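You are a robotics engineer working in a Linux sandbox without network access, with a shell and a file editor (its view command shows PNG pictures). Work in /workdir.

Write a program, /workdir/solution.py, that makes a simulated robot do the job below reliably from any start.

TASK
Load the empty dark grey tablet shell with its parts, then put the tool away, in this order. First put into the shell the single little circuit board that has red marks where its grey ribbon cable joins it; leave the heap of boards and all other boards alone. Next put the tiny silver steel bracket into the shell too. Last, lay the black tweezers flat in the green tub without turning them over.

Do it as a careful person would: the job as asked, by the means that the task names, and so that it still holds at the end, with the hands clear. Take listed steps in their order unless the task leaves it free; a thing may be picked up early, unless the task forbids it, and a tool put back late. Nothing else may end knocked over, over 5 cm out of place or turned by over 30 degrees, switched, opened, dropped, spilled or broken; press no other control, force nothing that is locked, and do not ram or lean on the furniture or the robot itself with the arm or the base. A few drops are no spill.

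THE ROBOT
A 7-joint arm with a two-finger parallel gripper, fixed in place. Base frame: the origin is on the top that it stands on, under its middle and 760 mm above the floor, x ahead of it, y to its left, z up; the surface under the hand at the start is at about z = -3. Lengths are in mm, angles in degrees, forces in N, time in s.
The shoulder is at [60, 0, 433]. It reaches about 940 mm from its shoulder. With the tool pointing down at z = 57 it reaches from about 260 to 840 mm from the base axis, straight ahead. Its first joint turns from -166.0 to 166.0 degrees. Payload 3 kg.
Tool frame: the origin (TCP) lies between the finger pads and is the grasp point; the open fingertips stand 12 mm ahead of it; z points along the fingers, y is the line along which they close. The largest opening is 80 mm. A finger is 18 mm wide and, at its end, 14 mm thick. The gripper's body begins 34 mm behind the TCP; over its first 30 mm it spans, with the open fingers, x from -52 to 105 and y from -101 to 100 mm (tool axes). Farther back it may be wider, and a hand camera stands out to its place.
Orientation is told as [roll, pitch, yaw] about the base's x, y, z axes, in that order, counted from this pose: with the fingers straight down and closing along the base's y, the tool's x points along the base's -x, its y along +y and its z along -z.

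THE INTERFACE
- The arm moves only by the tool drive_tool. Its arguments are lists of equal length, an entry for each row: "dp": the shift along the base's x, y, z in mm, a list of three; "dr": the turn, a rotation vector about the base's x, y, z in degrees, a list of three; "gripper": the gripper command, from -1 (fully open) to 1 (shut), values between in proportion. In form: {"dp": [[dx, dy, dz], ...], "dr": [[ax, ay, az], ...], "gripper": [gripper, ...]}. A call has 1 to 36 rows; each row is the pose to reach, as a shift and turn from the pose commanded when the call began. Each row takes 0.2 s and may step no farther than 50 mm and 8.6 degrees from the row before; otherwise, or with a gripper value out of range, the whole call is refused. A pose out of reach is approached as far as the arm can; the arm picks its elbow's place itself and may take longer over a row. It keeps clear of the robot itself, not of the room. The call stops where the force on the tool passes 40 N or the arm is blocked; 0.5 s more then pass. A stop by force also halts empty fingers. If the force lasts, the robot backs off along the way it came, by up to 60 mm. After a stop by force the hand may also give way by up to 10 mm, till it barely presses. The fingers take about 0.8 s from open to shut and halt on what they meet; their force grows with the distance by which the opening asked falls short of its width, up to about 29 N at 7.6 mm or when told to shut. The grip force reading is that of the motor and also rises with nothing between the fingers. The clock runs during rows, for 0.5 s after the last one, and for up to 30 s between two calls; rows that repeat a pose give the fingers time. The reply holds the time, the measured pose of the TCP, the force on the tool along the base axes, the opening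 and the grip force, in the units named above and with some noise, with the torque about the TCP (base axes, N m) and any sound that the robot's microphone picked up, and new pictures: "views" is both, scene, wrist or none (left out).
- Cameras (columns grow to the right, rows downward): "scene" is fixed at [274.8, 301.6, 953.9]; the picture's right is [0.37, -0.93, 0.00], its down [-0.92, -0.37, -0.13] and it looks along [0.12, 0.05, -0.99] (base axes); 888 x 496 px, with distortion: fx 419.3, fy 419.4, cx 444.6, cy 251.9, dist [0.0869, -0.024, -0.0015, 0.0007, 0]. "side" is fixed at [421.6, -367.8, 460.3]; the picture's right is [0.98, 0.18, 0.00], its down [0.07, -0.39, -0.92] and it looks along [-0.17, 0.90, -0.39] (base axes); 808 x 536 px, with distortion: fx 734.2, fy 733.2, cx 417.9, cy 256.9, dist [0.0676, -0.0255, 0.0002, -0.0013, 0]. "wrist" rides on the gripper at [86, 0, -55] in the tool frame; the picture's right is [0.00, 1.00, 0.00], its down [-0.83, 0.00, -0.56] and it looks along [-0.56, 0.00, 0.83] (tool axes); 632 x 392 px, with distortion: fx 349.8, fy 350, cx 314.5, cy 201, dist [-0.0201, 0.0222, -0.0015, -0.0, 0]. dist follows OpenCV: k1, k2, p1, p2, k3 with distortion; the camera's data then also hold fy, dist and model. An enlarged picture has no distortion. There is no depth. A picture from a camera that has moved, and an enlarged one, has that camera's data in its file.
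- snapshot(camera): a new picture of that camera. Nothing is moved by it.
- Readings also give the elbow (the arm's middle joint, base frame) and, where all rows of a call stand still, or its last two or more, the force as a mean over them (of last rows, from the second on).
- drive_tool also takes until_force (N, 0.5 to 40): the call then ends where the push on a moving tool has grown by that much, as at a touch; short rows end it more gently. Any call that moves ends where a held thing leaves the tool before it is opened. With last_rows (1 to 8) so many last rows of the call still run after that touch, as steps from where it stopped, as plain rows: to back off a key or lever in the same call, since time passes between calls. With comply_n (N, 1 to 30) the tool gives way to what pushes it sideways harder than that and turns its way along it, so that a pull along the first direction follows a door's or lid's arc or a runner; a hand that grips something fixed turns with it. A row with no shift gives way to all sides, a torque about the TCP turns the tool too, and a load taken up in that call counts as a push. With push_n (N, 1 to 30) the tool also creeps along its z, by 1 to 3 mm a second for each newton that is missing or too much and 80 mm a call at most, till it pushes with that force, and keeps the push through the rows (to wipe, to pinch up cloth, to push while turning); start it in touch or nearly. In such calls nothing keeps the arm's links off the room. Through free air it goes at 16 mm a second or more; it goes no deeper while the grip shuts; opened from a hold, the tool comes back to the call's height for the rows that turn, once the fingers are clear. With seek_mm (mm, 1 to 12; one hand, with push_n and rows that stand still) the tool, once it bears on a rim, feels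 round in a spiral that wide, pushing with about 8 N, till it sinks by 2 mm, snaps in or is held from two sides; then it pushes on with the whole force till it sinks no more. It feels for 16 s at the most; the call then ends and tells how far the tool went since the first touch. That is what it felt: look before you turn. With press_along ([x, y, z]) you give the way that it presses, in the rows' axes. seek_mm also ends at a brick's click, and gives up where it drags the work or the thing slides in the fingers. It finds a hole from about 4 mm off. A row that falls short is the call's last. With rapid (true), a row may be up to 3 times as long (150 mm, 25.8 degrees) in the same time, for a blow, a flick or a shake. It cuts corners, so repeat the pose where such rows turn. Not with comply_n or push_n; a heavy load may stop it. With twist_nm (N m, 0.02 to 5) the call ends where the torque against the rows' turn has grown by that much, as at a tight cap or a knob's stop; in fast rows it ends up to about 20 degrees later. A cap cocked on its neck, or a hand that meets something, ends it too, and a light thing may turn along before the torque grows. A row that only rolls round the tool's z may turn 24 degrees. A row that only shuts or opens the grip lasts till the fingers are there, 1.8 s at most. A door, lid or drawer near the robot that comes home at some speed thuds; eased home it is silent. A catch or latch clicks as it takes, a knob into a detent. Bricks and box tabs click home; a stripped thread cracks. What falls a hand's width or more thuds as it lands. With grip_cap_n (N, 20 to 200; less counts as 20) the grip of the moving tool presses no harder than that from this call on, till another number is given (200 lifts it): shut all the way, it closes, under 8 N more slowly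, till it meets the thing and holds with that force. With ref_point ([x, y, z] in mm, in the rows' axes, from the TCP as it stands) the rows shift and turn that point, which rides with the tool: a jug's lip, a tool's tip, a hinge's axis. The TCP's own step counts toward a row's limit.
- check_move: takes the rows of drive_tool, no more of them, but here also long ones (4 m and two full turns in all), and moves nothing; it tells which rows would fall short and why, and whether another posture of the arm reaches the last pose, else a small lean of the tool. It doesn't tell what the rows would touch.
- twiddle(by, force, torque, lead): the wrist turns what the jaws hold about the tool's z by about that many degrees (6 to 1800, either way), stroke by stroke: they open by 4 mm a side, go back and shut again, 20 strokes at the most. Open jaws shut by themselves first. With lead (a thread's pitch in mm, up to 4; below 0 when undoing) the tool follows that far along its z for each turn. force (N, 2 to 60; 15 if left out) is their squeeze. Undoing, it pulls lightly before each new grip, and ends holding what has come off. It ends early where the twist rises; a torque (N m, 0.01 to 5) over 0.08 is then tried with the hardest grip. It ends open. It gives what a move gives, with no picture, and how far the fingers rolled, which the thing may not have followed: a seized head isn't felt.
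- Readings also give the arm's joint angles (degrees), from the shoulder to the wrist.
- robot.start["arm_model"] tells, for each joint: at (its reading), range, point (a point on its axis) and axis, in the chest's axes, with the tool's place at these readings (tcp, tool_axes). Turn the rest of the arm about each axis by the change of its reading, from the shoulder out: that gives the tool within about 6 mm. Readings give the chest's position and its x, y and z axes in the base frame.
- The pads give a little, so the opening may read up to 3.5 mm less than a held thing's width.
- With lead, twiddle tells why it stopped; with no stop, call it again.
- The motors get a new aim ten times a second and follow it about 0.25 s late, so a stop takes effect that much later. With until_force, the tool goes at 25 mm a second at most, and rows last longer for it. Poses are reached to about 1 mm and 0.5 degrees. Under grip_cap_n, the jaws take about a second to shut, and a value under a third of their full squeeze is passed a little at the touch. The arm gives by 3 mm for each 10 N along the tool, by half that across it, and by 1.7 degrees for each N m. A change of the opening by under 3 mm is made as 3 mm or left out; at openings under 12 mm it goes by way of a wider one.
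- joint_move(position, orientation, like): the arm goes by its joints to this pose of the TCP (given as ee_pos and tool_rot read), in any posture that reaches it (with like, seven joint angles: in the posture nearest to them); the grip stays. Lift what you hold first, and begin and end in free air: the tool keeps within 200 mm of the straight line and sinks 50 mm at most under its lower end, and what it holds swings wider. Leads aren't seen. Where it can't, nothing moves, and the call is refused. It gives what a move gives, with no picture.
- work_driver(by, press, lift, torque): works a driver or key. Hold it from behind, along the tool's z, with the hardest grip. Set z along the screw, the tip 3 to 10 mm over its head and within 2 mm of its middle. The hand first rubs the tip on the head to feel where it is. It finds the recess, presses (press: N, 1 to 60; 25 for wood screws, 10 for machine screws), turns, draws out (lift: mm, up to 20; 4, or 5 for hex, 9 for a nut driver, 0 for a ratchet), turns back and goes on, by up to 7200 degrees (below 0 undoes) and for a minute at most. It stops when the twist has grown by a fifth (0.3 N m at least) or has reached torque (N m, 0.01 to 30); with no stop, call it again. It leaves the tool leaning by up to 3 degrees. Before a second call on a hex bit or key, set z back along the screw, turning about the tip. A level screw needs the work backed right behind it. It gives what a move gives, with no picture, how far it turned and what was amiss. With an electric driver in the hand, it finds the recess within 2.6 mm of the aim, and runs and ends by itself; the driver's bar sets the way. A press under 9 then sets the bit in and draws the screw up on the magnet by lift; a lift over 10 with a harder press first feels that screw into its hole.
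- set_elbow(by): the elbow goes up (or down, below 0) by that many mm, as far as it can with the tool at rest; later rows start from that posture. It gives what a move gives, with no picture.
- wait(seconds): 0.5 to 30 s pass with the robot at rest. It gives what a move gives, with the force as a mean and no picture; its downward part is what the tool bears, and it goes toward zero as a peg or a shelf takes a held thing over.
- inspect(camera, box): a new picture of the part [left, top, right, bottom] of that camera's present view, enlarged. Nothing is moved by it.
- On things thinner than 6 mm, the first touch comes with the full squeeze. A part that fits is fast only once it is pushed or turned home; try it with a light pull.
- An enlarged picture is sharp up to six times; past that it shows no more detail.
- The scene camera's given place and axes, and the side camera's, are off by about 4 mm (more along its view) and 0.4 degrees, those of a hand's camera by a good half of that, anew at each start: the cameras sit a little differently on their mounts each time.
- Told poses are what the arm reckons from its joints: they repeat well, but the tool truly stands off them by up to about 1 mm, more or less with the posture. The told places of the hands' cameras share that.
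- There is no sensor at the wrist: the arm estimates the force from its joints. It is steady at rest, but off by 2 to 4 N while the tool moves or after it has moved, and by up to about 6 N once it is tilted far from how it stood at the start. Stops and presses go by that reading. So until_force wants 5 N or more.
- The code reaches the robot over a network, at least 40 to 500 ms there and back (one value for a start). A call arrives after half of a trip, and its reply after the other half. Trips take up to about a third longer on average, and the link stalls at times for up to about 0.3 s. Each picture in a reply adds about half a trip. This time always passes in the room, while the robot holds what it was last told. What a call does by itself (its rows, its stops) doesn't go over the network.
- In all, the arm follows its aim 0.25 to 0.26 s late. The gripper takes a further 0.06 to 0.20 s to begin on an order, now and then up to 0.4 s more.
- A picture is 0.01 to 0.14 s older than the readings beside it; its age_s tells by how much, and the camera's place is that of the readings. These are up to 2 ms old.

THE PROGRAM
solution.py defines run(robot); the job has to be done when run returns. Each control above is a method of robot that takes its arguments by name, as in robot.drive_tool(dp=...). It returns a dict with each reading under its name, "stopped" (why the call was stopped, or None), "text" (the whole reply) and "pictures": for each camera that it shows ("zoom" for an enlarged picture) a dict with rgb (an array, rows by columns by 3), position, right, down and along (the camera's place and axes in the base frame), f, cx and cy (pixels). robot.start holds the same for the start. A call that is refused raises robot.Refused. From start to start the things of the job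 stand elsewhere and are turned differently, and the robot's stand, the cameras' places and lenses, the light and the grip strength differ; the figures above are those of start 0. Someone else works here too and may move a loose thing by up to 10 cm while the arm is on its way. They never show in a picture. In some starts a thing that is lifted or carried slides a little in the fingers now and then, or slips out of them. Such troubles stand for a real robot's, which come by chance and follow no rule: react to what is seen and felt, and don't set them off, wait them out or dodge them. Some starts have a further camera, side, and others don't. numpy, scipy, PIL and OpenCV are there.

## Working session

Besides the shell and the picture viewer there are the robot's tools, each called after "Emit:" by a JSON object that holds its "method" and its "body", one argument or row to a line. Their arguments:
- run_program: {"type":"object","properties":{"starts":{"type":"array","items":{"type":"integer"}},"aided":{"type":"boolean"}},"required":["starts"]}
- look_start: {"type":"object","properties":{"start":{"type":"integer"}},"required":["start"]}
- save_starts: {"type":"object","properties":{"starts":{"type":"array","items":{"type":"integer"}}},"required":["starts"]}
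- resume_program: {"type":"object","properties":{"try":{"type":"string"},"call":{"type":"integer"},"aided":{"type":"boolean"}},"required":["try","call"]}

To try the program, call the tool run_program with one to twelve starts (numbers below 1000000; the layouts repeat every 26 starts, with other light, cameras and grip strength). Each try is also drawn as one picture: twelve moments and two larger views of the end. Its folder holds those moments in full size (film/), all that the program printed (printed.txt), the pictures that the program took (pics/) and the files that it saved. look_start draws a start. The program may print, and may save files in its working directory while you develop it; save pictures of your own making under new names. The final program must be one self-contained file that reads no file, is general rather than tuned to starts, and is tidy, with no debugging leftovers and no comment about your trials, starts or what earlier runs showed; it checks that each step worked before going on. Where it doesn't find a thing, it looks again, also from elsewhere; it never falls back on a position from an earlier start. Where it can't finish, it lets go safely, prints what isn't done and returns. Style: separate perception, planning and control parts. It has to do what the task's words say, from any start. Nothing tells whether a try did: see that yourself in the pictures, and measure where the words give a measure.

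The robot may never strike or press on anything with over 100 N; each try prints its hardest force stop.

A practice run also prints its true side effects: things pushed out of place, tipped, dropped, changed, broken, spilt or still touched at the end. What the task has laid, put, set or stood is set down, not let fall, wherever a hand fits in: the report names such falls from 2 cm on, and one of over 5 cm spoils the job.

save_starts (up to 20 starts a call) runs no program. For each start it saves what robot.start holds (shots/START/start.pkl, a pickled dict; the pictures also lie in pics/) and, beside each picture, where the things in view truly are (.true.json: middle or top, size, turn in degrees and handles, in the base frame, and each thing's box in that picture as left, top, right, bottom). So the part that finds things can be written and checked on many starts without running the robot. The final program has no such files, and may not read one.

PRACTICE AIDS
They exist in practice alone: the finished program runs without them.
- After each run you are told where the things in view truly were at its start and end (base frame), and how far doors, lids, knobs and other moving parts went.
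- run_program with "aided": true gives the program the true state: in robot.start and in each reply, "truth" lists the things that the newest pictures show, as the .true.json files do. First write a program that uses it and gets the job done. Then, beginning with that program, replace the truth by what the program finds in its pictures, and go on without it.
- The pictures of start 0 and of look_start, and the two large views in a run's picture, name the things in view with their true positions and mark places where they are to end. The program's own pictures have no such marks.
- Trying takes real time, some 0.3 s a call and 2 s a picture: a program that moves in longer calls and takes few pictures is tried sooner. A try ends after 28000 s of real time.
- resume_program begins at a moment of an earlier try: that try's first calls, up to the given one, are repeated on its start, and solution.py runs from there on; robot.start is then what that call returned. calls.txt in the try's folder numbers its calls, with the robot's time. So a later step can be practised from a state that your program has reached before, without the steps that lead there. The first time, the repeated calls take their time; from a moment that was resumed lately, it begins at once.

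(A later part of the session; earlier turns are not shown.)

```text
truly, at the end (base frame, mm): returned board middle [170.0, -760.0, 5.0], turned -20.0 degrees; tablet shell middle [215.0, -763.0, 5.0], turned 92.0 degrees; steel bracket middle [227.0, -735.0, 5.0], turned 151.0 degrees; tweezers middle [198.0, -569.0, 6.0], turned 0.0 degrees; green pass tub inside top [200.0, -570.0, 2.0], turned -90.0 degrees; ribbon cable middle [213.0, -776.0, 4.0], turned to 0.6 degrees (shut 0.0, open 120.0); foam sheet middle [271.0, -783.0, 0.0], its own corners [[118.0, -686.0, 1.0], [139.0, -873.0, 1.0], [424.0, -879.0, -2.0], [403.0, -692.0, -2.0]], 100% lying open; ribbon cable middle [275.0, -798.0, 4.0], turned to -0.6 degrees (shut 0.0, open 120.0); green pass tub middle [200.0, -570.0, 18.0], turned -90.0 degrees; tweezer leg middle [196.0, -572.0, 6.0], turned to -0.0 degrees (shut 0.0, open 3.0); strap snap middle [102.0, -881.0, 11.0], turned 134.0 degrees; wrist strap middle [128.0, -909.0, 11.0], its own corners [[104.0, -886.0, 1.0], [107.0, -884.0, 1.0], [107.0, -884.0, 22.0], [104.0, -887.0, 22.0]], 17% lying open; sponge middle [0.0, -730.0, 16.0]; charging board middle [219.0, -983.0, 1.0], turned -128.0 degrees; charging board middle [178.0, -993.0, 2.0], turned -145.0 degrees; charging board middle [223.0, -1006.0, 13.0], turned -142.0 degrees
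truly, parts that move: ribbon cable turns from 0 (shut) to 120 (open) degrees: 8.2 at the start, 8.2 to 8.9 on the way, 8.9 at the end; ribbon cable turns from 0 (shut) to 120 (open) degrees: 4.4 at the start, 4.4 to 4.4 on the way, 4.4 at the end; ribbon cable turns from 0 (shut) to 120 (open) degrees: -8.6 at the start, -8.6 to -8.6 on the way, -8.6 at the end; ribbon cable turns from 0 (shut) to 120 (open) degrees: 4.5 at the start, 4.5 to 4.5 on the way, 4.5 at the end; ribbon cable turns from 0 (shut) to 120 (open) degrees: 6.3 at the start, 6.3 to 6.3 on the way, 6.3 at the end; ribbon cable turns from 0 (shut) to 120 (open) degrees: 9 at the start, 9 to 9 on the way, 9 at the end; ribbon cable turns from 0 (shut) to 120 (open) degrees: 5.5 at the start, 5.5 to 5.5 on the way, 5.5 at the end; ribbon cable turns from 0 (shut) to 120 (open) degrees: 9.4 at the start, 9.4 to 9.4 on the way, 9.4 at the end
Done: board into the shell.
Done: bracket into the shell.
Done: tweezers into the tub.

start 520194: the program ran to its end; ended at 199 s after 87 calls; force stops 0; side effects: none; picture: runs/062_start520194/film.png
truly, at the start (base frame, mm): returned board middle [-20.0, -730.0, 34.0], turned 90.0 degrees; tablet shell middle [274.0, -779.0, 6.0], turned -88.0 degrees; steel bracket middle [38.0, -710.0, 34.0], turned 173.0 degrees; tweezers middle [137.0, -410.0, 4.0], turned 105.0 degrees; green pass tub inside top [200.0, -570.0, 2.0], turned -90.0 degrees; ribbon cable middle [-20.0, -619.0, 21.0], turned to 8.2 degrees (shut 0.0, open 120.0); ribbon cable middle [-20.0, -684.0, 31.0], turned to 4.4 degrees (shut 0.0, open 120.0); green pass tub middle [200.0, -570.0, 18.0], turned -90.0 degrees; tweezer leg middle [140.0, -411.0,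 4.0], turned to -0.0 degrees (shut 0.0, open 3.0); screw shaker middle [-10.0, -365.0, 15.0], turned -70.0 degrees; sponge middle [0.0, -730.0, 16.0]; emergency stop middle [231.0, -285.0, 86.0], slid to 0.0 (shut 0.0, open 6.0); foam sheet middle [271.0, -783.0, 0.0], its own corners [[118.0, -686.0, 1.0], [139.0, -873.0, 1.0], [424.0, -879.0, -2.0], [403.0, -692.0, -2.0]], 100% lying open; strap snap middle [102.0, -881.0, 11.0], turned 134.0 degrees; belt stop button middle [225.0, -203.0, 62.0], slid to -0.0 (shut 0.0, open 4.0); earth cord middle [7.0, -897.0, 2.0]
truly, at the end (base frame, mm): returned board middle [231.0, -760.0, 5.0], turned -19.0 degrees; tablet shell middle [274.0, -779.0, 5.0], turned -88.0 degrees; steel bracket middle [294.0, -745.0, 5.0], turned -167.0 degrees; tweezers middle [200.0, -571.0, 6.0], turned -180.0 degrees; ribbon cable middle [275.0, -774.0, 4.0], turned to 0.6 degrees (shut 0.0, open 120.0); foam sheet middle [271.0, -783.0, 0.0], its own corners [[118.0, -686.0, 1.0], [139.0, -873.0, 1.0], [424.0, -879.0, -2.0], [403.0, -692.0, -2.0]], 100% lying open; ribbon cable middle [337.0, -796.0, 5.0], turned to -2.6 degrees (shut 0.0, open 120.0); green pass tub middle [200.0, -570.0, 18.0], turned -90.0 degrees; tweezer leg middle [202.0, -568.0, 6.0], turned to -0.0 degrees (shut 0.0, open 3.0); wrist strap middle [128.0, -909.0, 11.0], its own corners [[104.0, -886.0, 1.0], [107.0, -884.0, 1.0], [107.0, -884.0, 22.0], [104.0, -887.0, 22.0]], 17% lying open; strap snap middle [102.0, -881.0, 11.0], turned 134.0 degrees; charging board middle [219.0, -983.0, 1.0], turned -128.0 degrees; sponge middle [4.0, -730.0, 16.0]; charging board middle [223.0, -1006.0, 13.0], turned -142.0 degrees; charging board middle [207.0, -1004.0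, 5.0], turned -138.0 degrees; charging board middle [178.0, -993.0, 2.0], turned -145.0 degrees
truly, parts that move: ribbon cable turns from 0 (shut) to 120 (open) degrees: 8.2 at the start, 8.2 to 8.7 on the way, 8.7 at the end; ribbon cable turns from 0 (shut) to 120 (open) degrees: 4.4 at the start, 4.4 to 4.4 on the way, 4.4 at the end; tweezer leg turns from 0 (shut) to 3 (open) degrees: -0 at the start, -0 to 2.8 on the way, -0 at the end; emergency stop slides from 0 (shut) to 6 (open) mm: 0 at the start, 0 to 0 on the way, 0 at the end; belt stop button slides from 0 (shut) to 4 (open) mm: -0 at the start, -0 to -0 on the way, -0 at the end; ribbon cable turns from 0 (shut) to 120 (open) degrees: -8.6 at the start, -8.6 to -8.6 on the way, -8.6 at the end; ribbon cable turns from 0 (shut) to 120 (open) degrees: 5.6 at the start, 5.6 to 5.6 on the way, 5.6 at the end; ribbon cable turns from 0 (shut) to 120 (open) degrees: 9.1 at the start, 9.1 to 9.1 on the way, 9.1 at the end
Done: board into the shell.
Done: bracket into the shell.
Done: tweezers into the tub.

start 520222: the program ran to its end; ended at 211 s after 92 calls; force stops 0; side effects: none; picture: runs/062_start520222/film.png
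truly, at the start (base frame, mm): returned board middle [417.0, 601.0, 34.0], turned -45.0 degrees; tablet shell middle [180.0, 477.0, 5.0], turned -127.0 degrees; steel bracket middle [378.0, 562.0, 34.0], turned 135.0 degrees; tweezers middle [575.0, 426.0, 4.0], turned 54.0 degrees; green pass tub inside top [375.0, 332.0, 2.0], turned 135.0 degrees; green pass tub middle [375.0, 332.0, 18.0], turned 135.0 degrees; emergency stop middle [554.0, 109.0, 86.0], slid to 0.0 (shut 0.0, open 6.0); tweezer leg middle [577.0, 423.0, 4.0], turned to -0.0 degrees (shut 0.0, open 3.0); ribbon cable middle [495.0, 523.0, 21.0], turned to 8.2 degrees (shut 0.0, open 120.0); belt speed dial middle [563.0, 18.0, 65.0], turned to 0.0 degrees (shut 0.0, open 90.0); screw shaker middle [668.0, 336.0, 15.0], turned 155.0 degrees; ribbon cable middle [449.0, 569.0, 31.0], turned to 4.4 degrees (shut 0.0, open 120.0); belt stop button middle [617.0, 55.0, 62.0], slid to -0.0 (shut 0.0, open 4.0); foam sheet middle [174.0, 432.0, 0.0], its own corners [[351.0, 472.0, 1.0], [203.0, 590.0, 1.0], [-2.0, 393.0, -2.0], [145.0, 275.0, -2.0]], 100% lying open; sponge middle [403.0, 587.0, 16.0]; belt start button middle [652.0, 20.0, 62.0], slid to -0.0 (shut 0.0, open 4.0)
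truly, at the end (base frame, mm): returned board middle [147.0, 502.0, 5.0], turned -17.0 degrees; tablet shell middle [180.0, 477.0, 5.0], turned -127.0 degrees; steel bracket middle [190.0, 442.0, 5.0], turned 151.0 degrees; tweezers middle [374.0, 333.0, 6.0], turned 45.0 degrees; green pass tub inside top [375.0, 332.0, 2.0], turned 135.0 degrees; foam sheet middle [174.0, 432.0, 0.0], its own corners [[351.0, 472.0, 1.0], [203.0, 590.0, 1.0], [-2.0, 393.0, -2.0], [145.0, 275.0, -2.0]], 100% lying open; ribbon cable middle [191.0, 488.0, 4.0], turned to 0.6 degrees (shut 0.0, open 120.0); ribbon cable middle [254.0, 469.0, 5.0], turned to -2.8 degrees (shut 0.0, open 120.0); wrist strap middle [186.0, 622.0, 11.0], its own corners [[219.0, 624.0, 1.0], [218.0, 620.0, 1.0], [218.0, 620.0, 22.0], [218.0, 624.0, 22.0]], 17% lying open; strap snap middle [224.0, 622.0, 11.0], turned -1.0 degrees; green pass tub middle [375.0, 332.0, 18.0], turned 135.0 degrees; tweezer leg middle [375.0, 330.0, 6.0], turned to -0.0 degrees (shut 0.0, open 3.0); charging board middle [69.0, 611.0, 1.0], turned 97.0 degrees; charging board middle [51.0, 624.0, 13.0], turned 83.0 degrees; charging board middle [63.0, 634.0, 5.0], turned 87.0 degrees; charging board middle [91.0, 647.0, 2.0], turned 80.0 degrees
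truly, parts that move: emergency stop slides from 0 (shut) to 6 (open) mm: 0 at the start, 0 to 0 on the way, 0 at the end; tweezer leg turns from 0 (shut) to 3 (open) degrees: -0 at the start, -0 to 2.8 on the way, -0 at the end; ribbon cable turns from 0 (shut) to 120 (open) degrees: 8.2 at the start, 8.2 to 8.9 on the way, 8.9 at the end; belt speed dial turns from 0 (shut) to 90 (open) degrees: 0 at the start, 0 to 0 on the way, 0 at the end; ribbon cable turns from 0 (shut) to 120 (open) degrees: 4.4 at the start, 4.4 to 4.4 on the way, 4.4 at the end; belt stop button slides from 0 (shut) to 4 (open) mm: -0 at the start, -0 to -0 on the way, -0 at the end; belt start button slides from 0 (shut) to 4 (open) mm: -0 at the start, -0 to -0 on the way, -0 at the end; ribbon cable turns from 0 (shut) to 120 (open) degrees: -8.6 at the start, -8.6 to -8.6 on the way, -8.6 at the end
Done: board into the shell.
Done: bracket into the shell.
Done: tweezers into the tub.

start 520249: the program ran to its end; ended at 208 s after 91 calls; force stops 0; side effects: none; picture: runs/062_start520249/film.png
truly, at the start (base frame, mm): returned board middle [270.0, 720.0, 34.0], turned 0.0 degrees; tablet shell middle [256.0, 495.0, 5.0], turned 19.0 degrees; steel bracket middle [246.0, 702.0, 34.0], turned -90.0 degrees; tweezers middle [633.0, 568.0, 4.0], turned 8.0 degrees; green pass tub inside top [430.0, 500.0, 2.0], turned 180.0 degrees; foam sheet middle [218.0, 429.0, 0.0], its own corners [[314.0, 581.0, 1.0], [127.0, 561.0, 1.0], [121.0, 276.0, -2.0], [308.0, 297.0, -2.0]], 100% lying open; green pass tub middle [430.0, 500.0, 18.0], turned 180.0 degrees; wrist strap middle [92.0, 571.0, 11.0], its own corners [[114.0, 595.0, 1.0], [117.0, 593.0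, 1.0], [116.0, 592.0, 22.0], [114.0, 595.0, 22.0]], 17% lying open; strap snap middle [119.0, 598.0, 11.0], turned 44.0 degrees; charging board middle [17.0, 481.0, 1.0], turned 142.0 degrees; emergency stop middle [715.0, 469.0, 86.0], slid to 0.0 (shut 0.0, open 6.0); belt tray middle [-18.0, 233.0, 4.0], turned 180.0 degrees; charging board middle [-5.0, 477.0, 13.0], turned 128.0 degrees; charging board middle [-14.0, 451.0, 3.0], turned 126.0 degrees; sponge middle [270.0, 700.0, 16.0]; tweezer leg middle [631.0, 565.0, 4.0], turned to -0.0 degrees (shut 0.0, open 3.0)
truly, at the end (base frame, mm): returned board middle [245.0, 535.0, 5.0], turned -51.0 degrees; tablet shell middle [256.0, 495.0, 5.0], turned 19.0 degrees; steel bracket middle [247.0, 461.0, 5.0], turned -69.0 degrees; tweezers middle [431.0, 500.0, 6.0], turned -90.0 degrees; green pass tub inside top [430.0, 500.0, 2.0], turned 180.0 degrees; foam sheet middle [218.0, 429.0, 0.0], its own corners [[314.0, 581.0, 1.0], [127.0, 561.0, 1.0], [121.0, 276.0, -2.0], [308.0, 297.0, -2.0]], 100% lying open; ribbon cable middle [274.0, 499.0, 4.0], turned to 0.6 degrees (shut 0.0, open 120.0); ribbon cable middle [315.0, 447.0, 4.0], turned to -0.6 degrees (shut 0.0, open 120.0); wrist strap middle [92.0, 571.0, 11.0], its own corners [[114.0, 595.0, 1.0], [117.0, 593.0, 1.0], [116.0, 592.0, 22.0], [114.0, 595.0, 22.0]], 17% lying open; strap snap middle [119.0, 598.0, 11.0], turned 44.0 degrees; green pass tub middle [430.0, 500.0, 18.0], turned 180.0 degrees; tweezer leg middle [428.0, 502.0, 6.0], turned to -0.0 degrees (shut 0.0, open 3.0); charging board middle [17.0, 481.0, 1.0], turned 142.0 degrees; charging board middle [-5.0, 477.0, 13.0], turned 128.0 degrees; charging board middle [7.0,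 522.0, 2.0], turned 125.0 degrees; charging board middle [-3.0, 493.0, 5.0], turned 132.0 degrees
truly, parts that move: emergency stop slides from 0 (shut) to 6 (open) mm: 0 at the start, 0 to 0 on the way, 0 at the end; tweezer leg turns from 0 (shut) to 3 (open) degrees: -0 at the start, -0 to 2.8 on the way, -0 at the end; ribbon cable turns from 0 (shut) to 120 (open) degrees: 4.4 at the start, 3.9 to 4.4 on the way, 3.9 at the end; ribbon cable turns from 0 (shut) to 120 (open) degrees: 8.2 at the start, 8.2 to 9.1 on the way, 9.1 at the end; ribbon cable turns from 0 (shut) to 120 (open) degrees: -8.6 at the start, -8.6 to -8.6 on the way, -8.6 at the end; ribbon cable turns from 0 (shut) to 120 (open) degrees: 4.2 at the start, 4.2 to 4.2 on the way, 4.2 at the end; ribbon cable turns from 0 (shut) to 120 (open) degrees: 8.8 at the start, 8.8 to 8.8 on the way, 8.8 at the end; ribbon cable turns from 0 (shut) to 120 (open) degrees: 13.9 at the start, 13.9 to 13.9 on the way, 13.9 at the end
Done: board into the shell.
Done: bracket into the shell.
Done: tweezers into the tub.

start 520277: the program ran to its end; ended at 194 s after 92 calls; force stops 0; side effects: none; picture: runs/062_start520277/film.png
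truly, at the start (base frame, mm): returned board middle [346.0, 601.0, 34.0], turned -45.0 degrees; tablet shell middle [104.0, 428.0, 6.0], turned 137.0 degrees; steel bracket middle [342.0, 558.0, 34.0], turned 40.0 degrees; tweezers middle [481.0, 498.0, 4.0], turned -44.0 degrees; green pass tub inside top [304.0, 332.0, 2.0], turned 135.0 degrees; green pass tub middle [304.0, 332.0, 18.0], turned 135.0 degrees; ribbon cable middle [425.0, 523.0, 21.0], turned to 8.2 degrees (shut 0.0, open 120.0); emergency stop middle [484.0, 109.0, 86.0], slid to 0.0 (shut 0.0, open 6.0); tweezer leg middle [478.0, 497.0, 4.0], turned to -0.0 degrees (shut 0.0, open 3.0); screw shaker middle [597.0, 336.0, 15.0], turned 155.0 degrees; ribbon cable middle [379.0, 569.0, 31.0], turned to 4.4 degrees (shut 0.0, open 120.0); sponge middle [332.0, 587.0, 16.0]; belt stop button middle [546.0, 55.0, 62.0], slid to -0.0 (shut 0.0, open 4.0); belt speed dial middle [492.0, 18.0, 65.0], turned to 0.0 degrees (shut 0.0, open 90.0); foam sheet middle [103.0, 432.0, 0.0], its own corners [[280.0, 472.0, 1.0], [133.0, 590.0, 1.0], [-73.0, 393.0, -2.0], [74.0, 275.0, -2.0]], 100% lying open; belt start button middle [581.0, 20.0, 62.0], slid to -0.0 (shut 0.0, open 4.0)
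truly, at the end (base frame, mm): returned board middle [72.0, 394.0, 5.0], turned 26.0 degrees; tablet shell middle [104.0, 428.0, 5.0], turned 137.0 degrees; steel bracket middle [101.0, 455.0, 5.0], turned 59.0 degrees; tweezers middle [305.0, 331.0, 6.0], turned -134.0 degrees; green pass tub inside top [304.0, 332.0, 2.0], turned 135.0 degrees; ribbon cable middle [113.0, 414.0, 4.0], turned to 0.6 degrees (shut 0.0, open 120.0); foam sheet middle [103.0, 432.0, 0.0], its own corners [[280.0, 472.0, 1.0], [133.0, 590.0, 1.0], [-73.0, 393.0, -2.0], [74.0, 275.0, -2.0]], 100% lying open; ribbon cable middle [173.0, 443.0, 4.0], turned to -0.6 degrees (shut 0.0, open 120.0); wrist strap middle [115.0, 622.0, 11.0], its own corners [[148.0, 624.0, 1.0], [148.0, 620.0, 1.0], [148.0, 620.0, 22.0], [148.0, 624.0, 22.0]], 17% lying open; strap snap middle [153.0, 622.0, 11.0], turned -1.0 degrees; charging board middle [-1.0, 611.0, 1.0], turned 97.0 degrees; charging board middle [-20.0, 624.0, 13.0], turned 83.0 degrees; green pass tub middle [304.0, 332.0, 18.0], turned 135.0 degrees; tweezer leg middle [304.0, 334.0, 6.0], turned to -0.0 degrees (shut 0.0, open 3.0); charging board middle [-8.0, 634.0, 5.0], turned 87.0 degrees; charging board middle [20.0, 647.0, 2.0], turned 80.0 degrees
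truly, parts that move: ribbon cable turns from 0 (shut) to 120 (open) degrees: 8.2 at the start, 8.2 to 8.9 on the way, 8.9 at the end; emergency stop slides from 0 (shut) to 6 (open) mm: 0 at the start, 0 to 0 on the way, 0 at the end; tweezer leg turns from 0 (shut) to 3 (open) degrees: -0 at the start, -0 to 2.8 on the way, -0 at the end; ribbon cable turns from 0 (shut) to 120 (open) degrees: 4.4 at the start, 3.3 to 4.4 on the way, 3.3 at the end; belt stop button slides from 0 (shut) to 4 (open) mm: -0 at the start, -0 to -0 on the way, -0 at the end; belt speed dial turns from 0 (shut) to 90 (open) degrees: 0 at the start, 0 to 0 on the way, 0 at the end; belt start button slides from 0 (shut) to 4 (open) mm: -0 at the start, -0 to -0 on the way, -0 at the end; ribbon cable turns from 0 (shut) to 120 (open) degrees: -8.6 at the start, -8.6 to -8.6 on the way, -8.6 at the end
Done: board into the shell.
Done: bracket into the shell.
Done: tweezers into the tub.

start 520308: the program ran to its end; ended at 212 s after 90 calls; force stops 0; side effects: none; picture: runs/062_start520308/film.png
truly, at the start (base frame, mm): returned board middle [270.0, 720.0, 34.0], turned 0.0 degrees; tablet shell middle [272.0, 493.0, 5.0], turned 169.0 degrees; steel bracket middle [256.0, 679.0, 34.0], turned 72.0 degrees; tweezers middle [615.0, 543.0, 4.0], turned -145.0 degrees; green pass tub inside top [430.0, 500.0, 2.0], turned 180.0 degrees; emergency stop middle [715.0, 469.0, 86.0], slid to 0.0 (shut 0.0, open 6.0); green pass tub middle [430.0, 500.0, 18.0], turned 180.0 degrees; ribbon cable middle [726.0, 223.0, 3.0], turned to -0.6 degrees (shut 0.0, open 120.0); ribbon cable middle [726.0, 177.0, 3.0], turned to -0.6 degrees (shut 0.0, open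 120.0); belt speed dial middle [785.0, 411.0, 65.0], turned to 0.0 degrees (shut 0.0, open 90.0); blue test tub middle [775.0, 200.0, 18.0], turned -90.0 degrees; tweezer leg middle [614.0, 546.0, 4.0], turned to -0.0 degrees (shut 0.0, open 3.0); ribbon cable middle [792.0, 223.0, 3.0], turned to 0.6 degrees (shut 0.0, open 120.0); foam sheet middle [218.0, 429.0, 0.0], its own corners [[314.0, 581.0, 1.0], [127.0, 561.0, 1.0], [121.0, 276.0, -2.0], [308.0, 297.0, -2.0]], 100% lying open; ribbon cable middle [792.0, 177.0, 3.0], turned to 0.6 degrees (shut 0.0, open 120.0); belt stop button middle [797.0, 475.0, 62.0], slid to -0.0 (shut 0.0, open 4.0)
truly, at the end (base frame, mm): returned board middle [246.0, 468.0, 5.0], turned 48.0 degrees; tablet shell middle [272.0, 493.0, 5.0], turned 169.0 degrees; steel bracket middle [258.0, 531.0, 5.0], turned 47.0 degrees; tweezers middle [430.0, 500.0, 6.0], turned -89.0 degrees; green pass tub inside top [430.0, 500.0, 2.0], turned 180.0 degrees; ribbon cable middle [276.0, 503.0, 4.0], turned to 0.6 degrees (shut 0.0, open 120.0); ribbon cable middle [320.0, 552.0, 5.0], turned to -3.9 degrees (shut 0.0, open 120.0); foam sheet middle [218.0, 429.0, 0.0], its own corners [[314.0, 581.0, 1.0], [127.0, 561.0, 1.0], [121.0, 276.0, -2.0], [308.0, 297.0, -2.0]], 100% lying open; strap snap middle [119.0, 598.0, 11.0], turned 44.0 degrees; green pass tub middle [430.0, 500.0, 18.0], turned 180.0 degrees; tweezer leg middle [427.0, 501.0, 6.0], turned to -0.0 degrees (shut 0.0, open 3.0); wrist strap middle [92.0, 571.0, 11.0], its own corners [[114.0, 595.0, 1.0], [117.0, 593.0, 1.0], [116.0, 592.0, 22.0], [114.0, 595.0, 22.0]], 17% lying open; sponge middle [270.0, 700.0, 16.0]; earth cord middle [103.0, 692.0, 2.0]; charging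 board middle [17.0, 481.0, 1.0], turned 142.0 degrees; charging board middle [7.0, 522.0, 2.0], turned 125.0 degrees
truly, parts that move: emergency stop slides from 0 (shut) to 6 (open) mm: 0 at the start, 0 to 0 on the way, 0 at the end; ribbon cable turns from 0 (shut) to 120 (open) degrees: -0.6 at the start, -0.6 to -0.6 on the way, -0.6 at the end; ribbon cable turns from 0 (shut) to 120 (open) degrees: -0.6 at the start, -0.6 to -0.6 on the way, -0.6 at the end; belt speed dial turns from 0 (shut) to 90 (open) degrees: 0 at the start, 0 to 0 on the way, 0 at the end; tweezer leg turns from 0 (shut) to 3 (open) degrees: -0 at the start, -0 to 1.8 on the way, -0 at the end; ribbon cable turns from 0 (shut) to 120 (open) degrees: 0.6 at the start, 0.6 to 0.6 on the way, 0.6 at the end; ribbon cable turns from 0 (shut) to 120 (open) degrees: 0.6 at the start, 0.6 to 0.6 on the way, 0.6 at the end; belt stop button slides from 0 (shut) to 4 (open) mm: -0 at the start, -0 to -0 on the way, -0 at the end
Done: board into the shell.
Done: bracket into the shell.
Done: tweezers into the tub.
```

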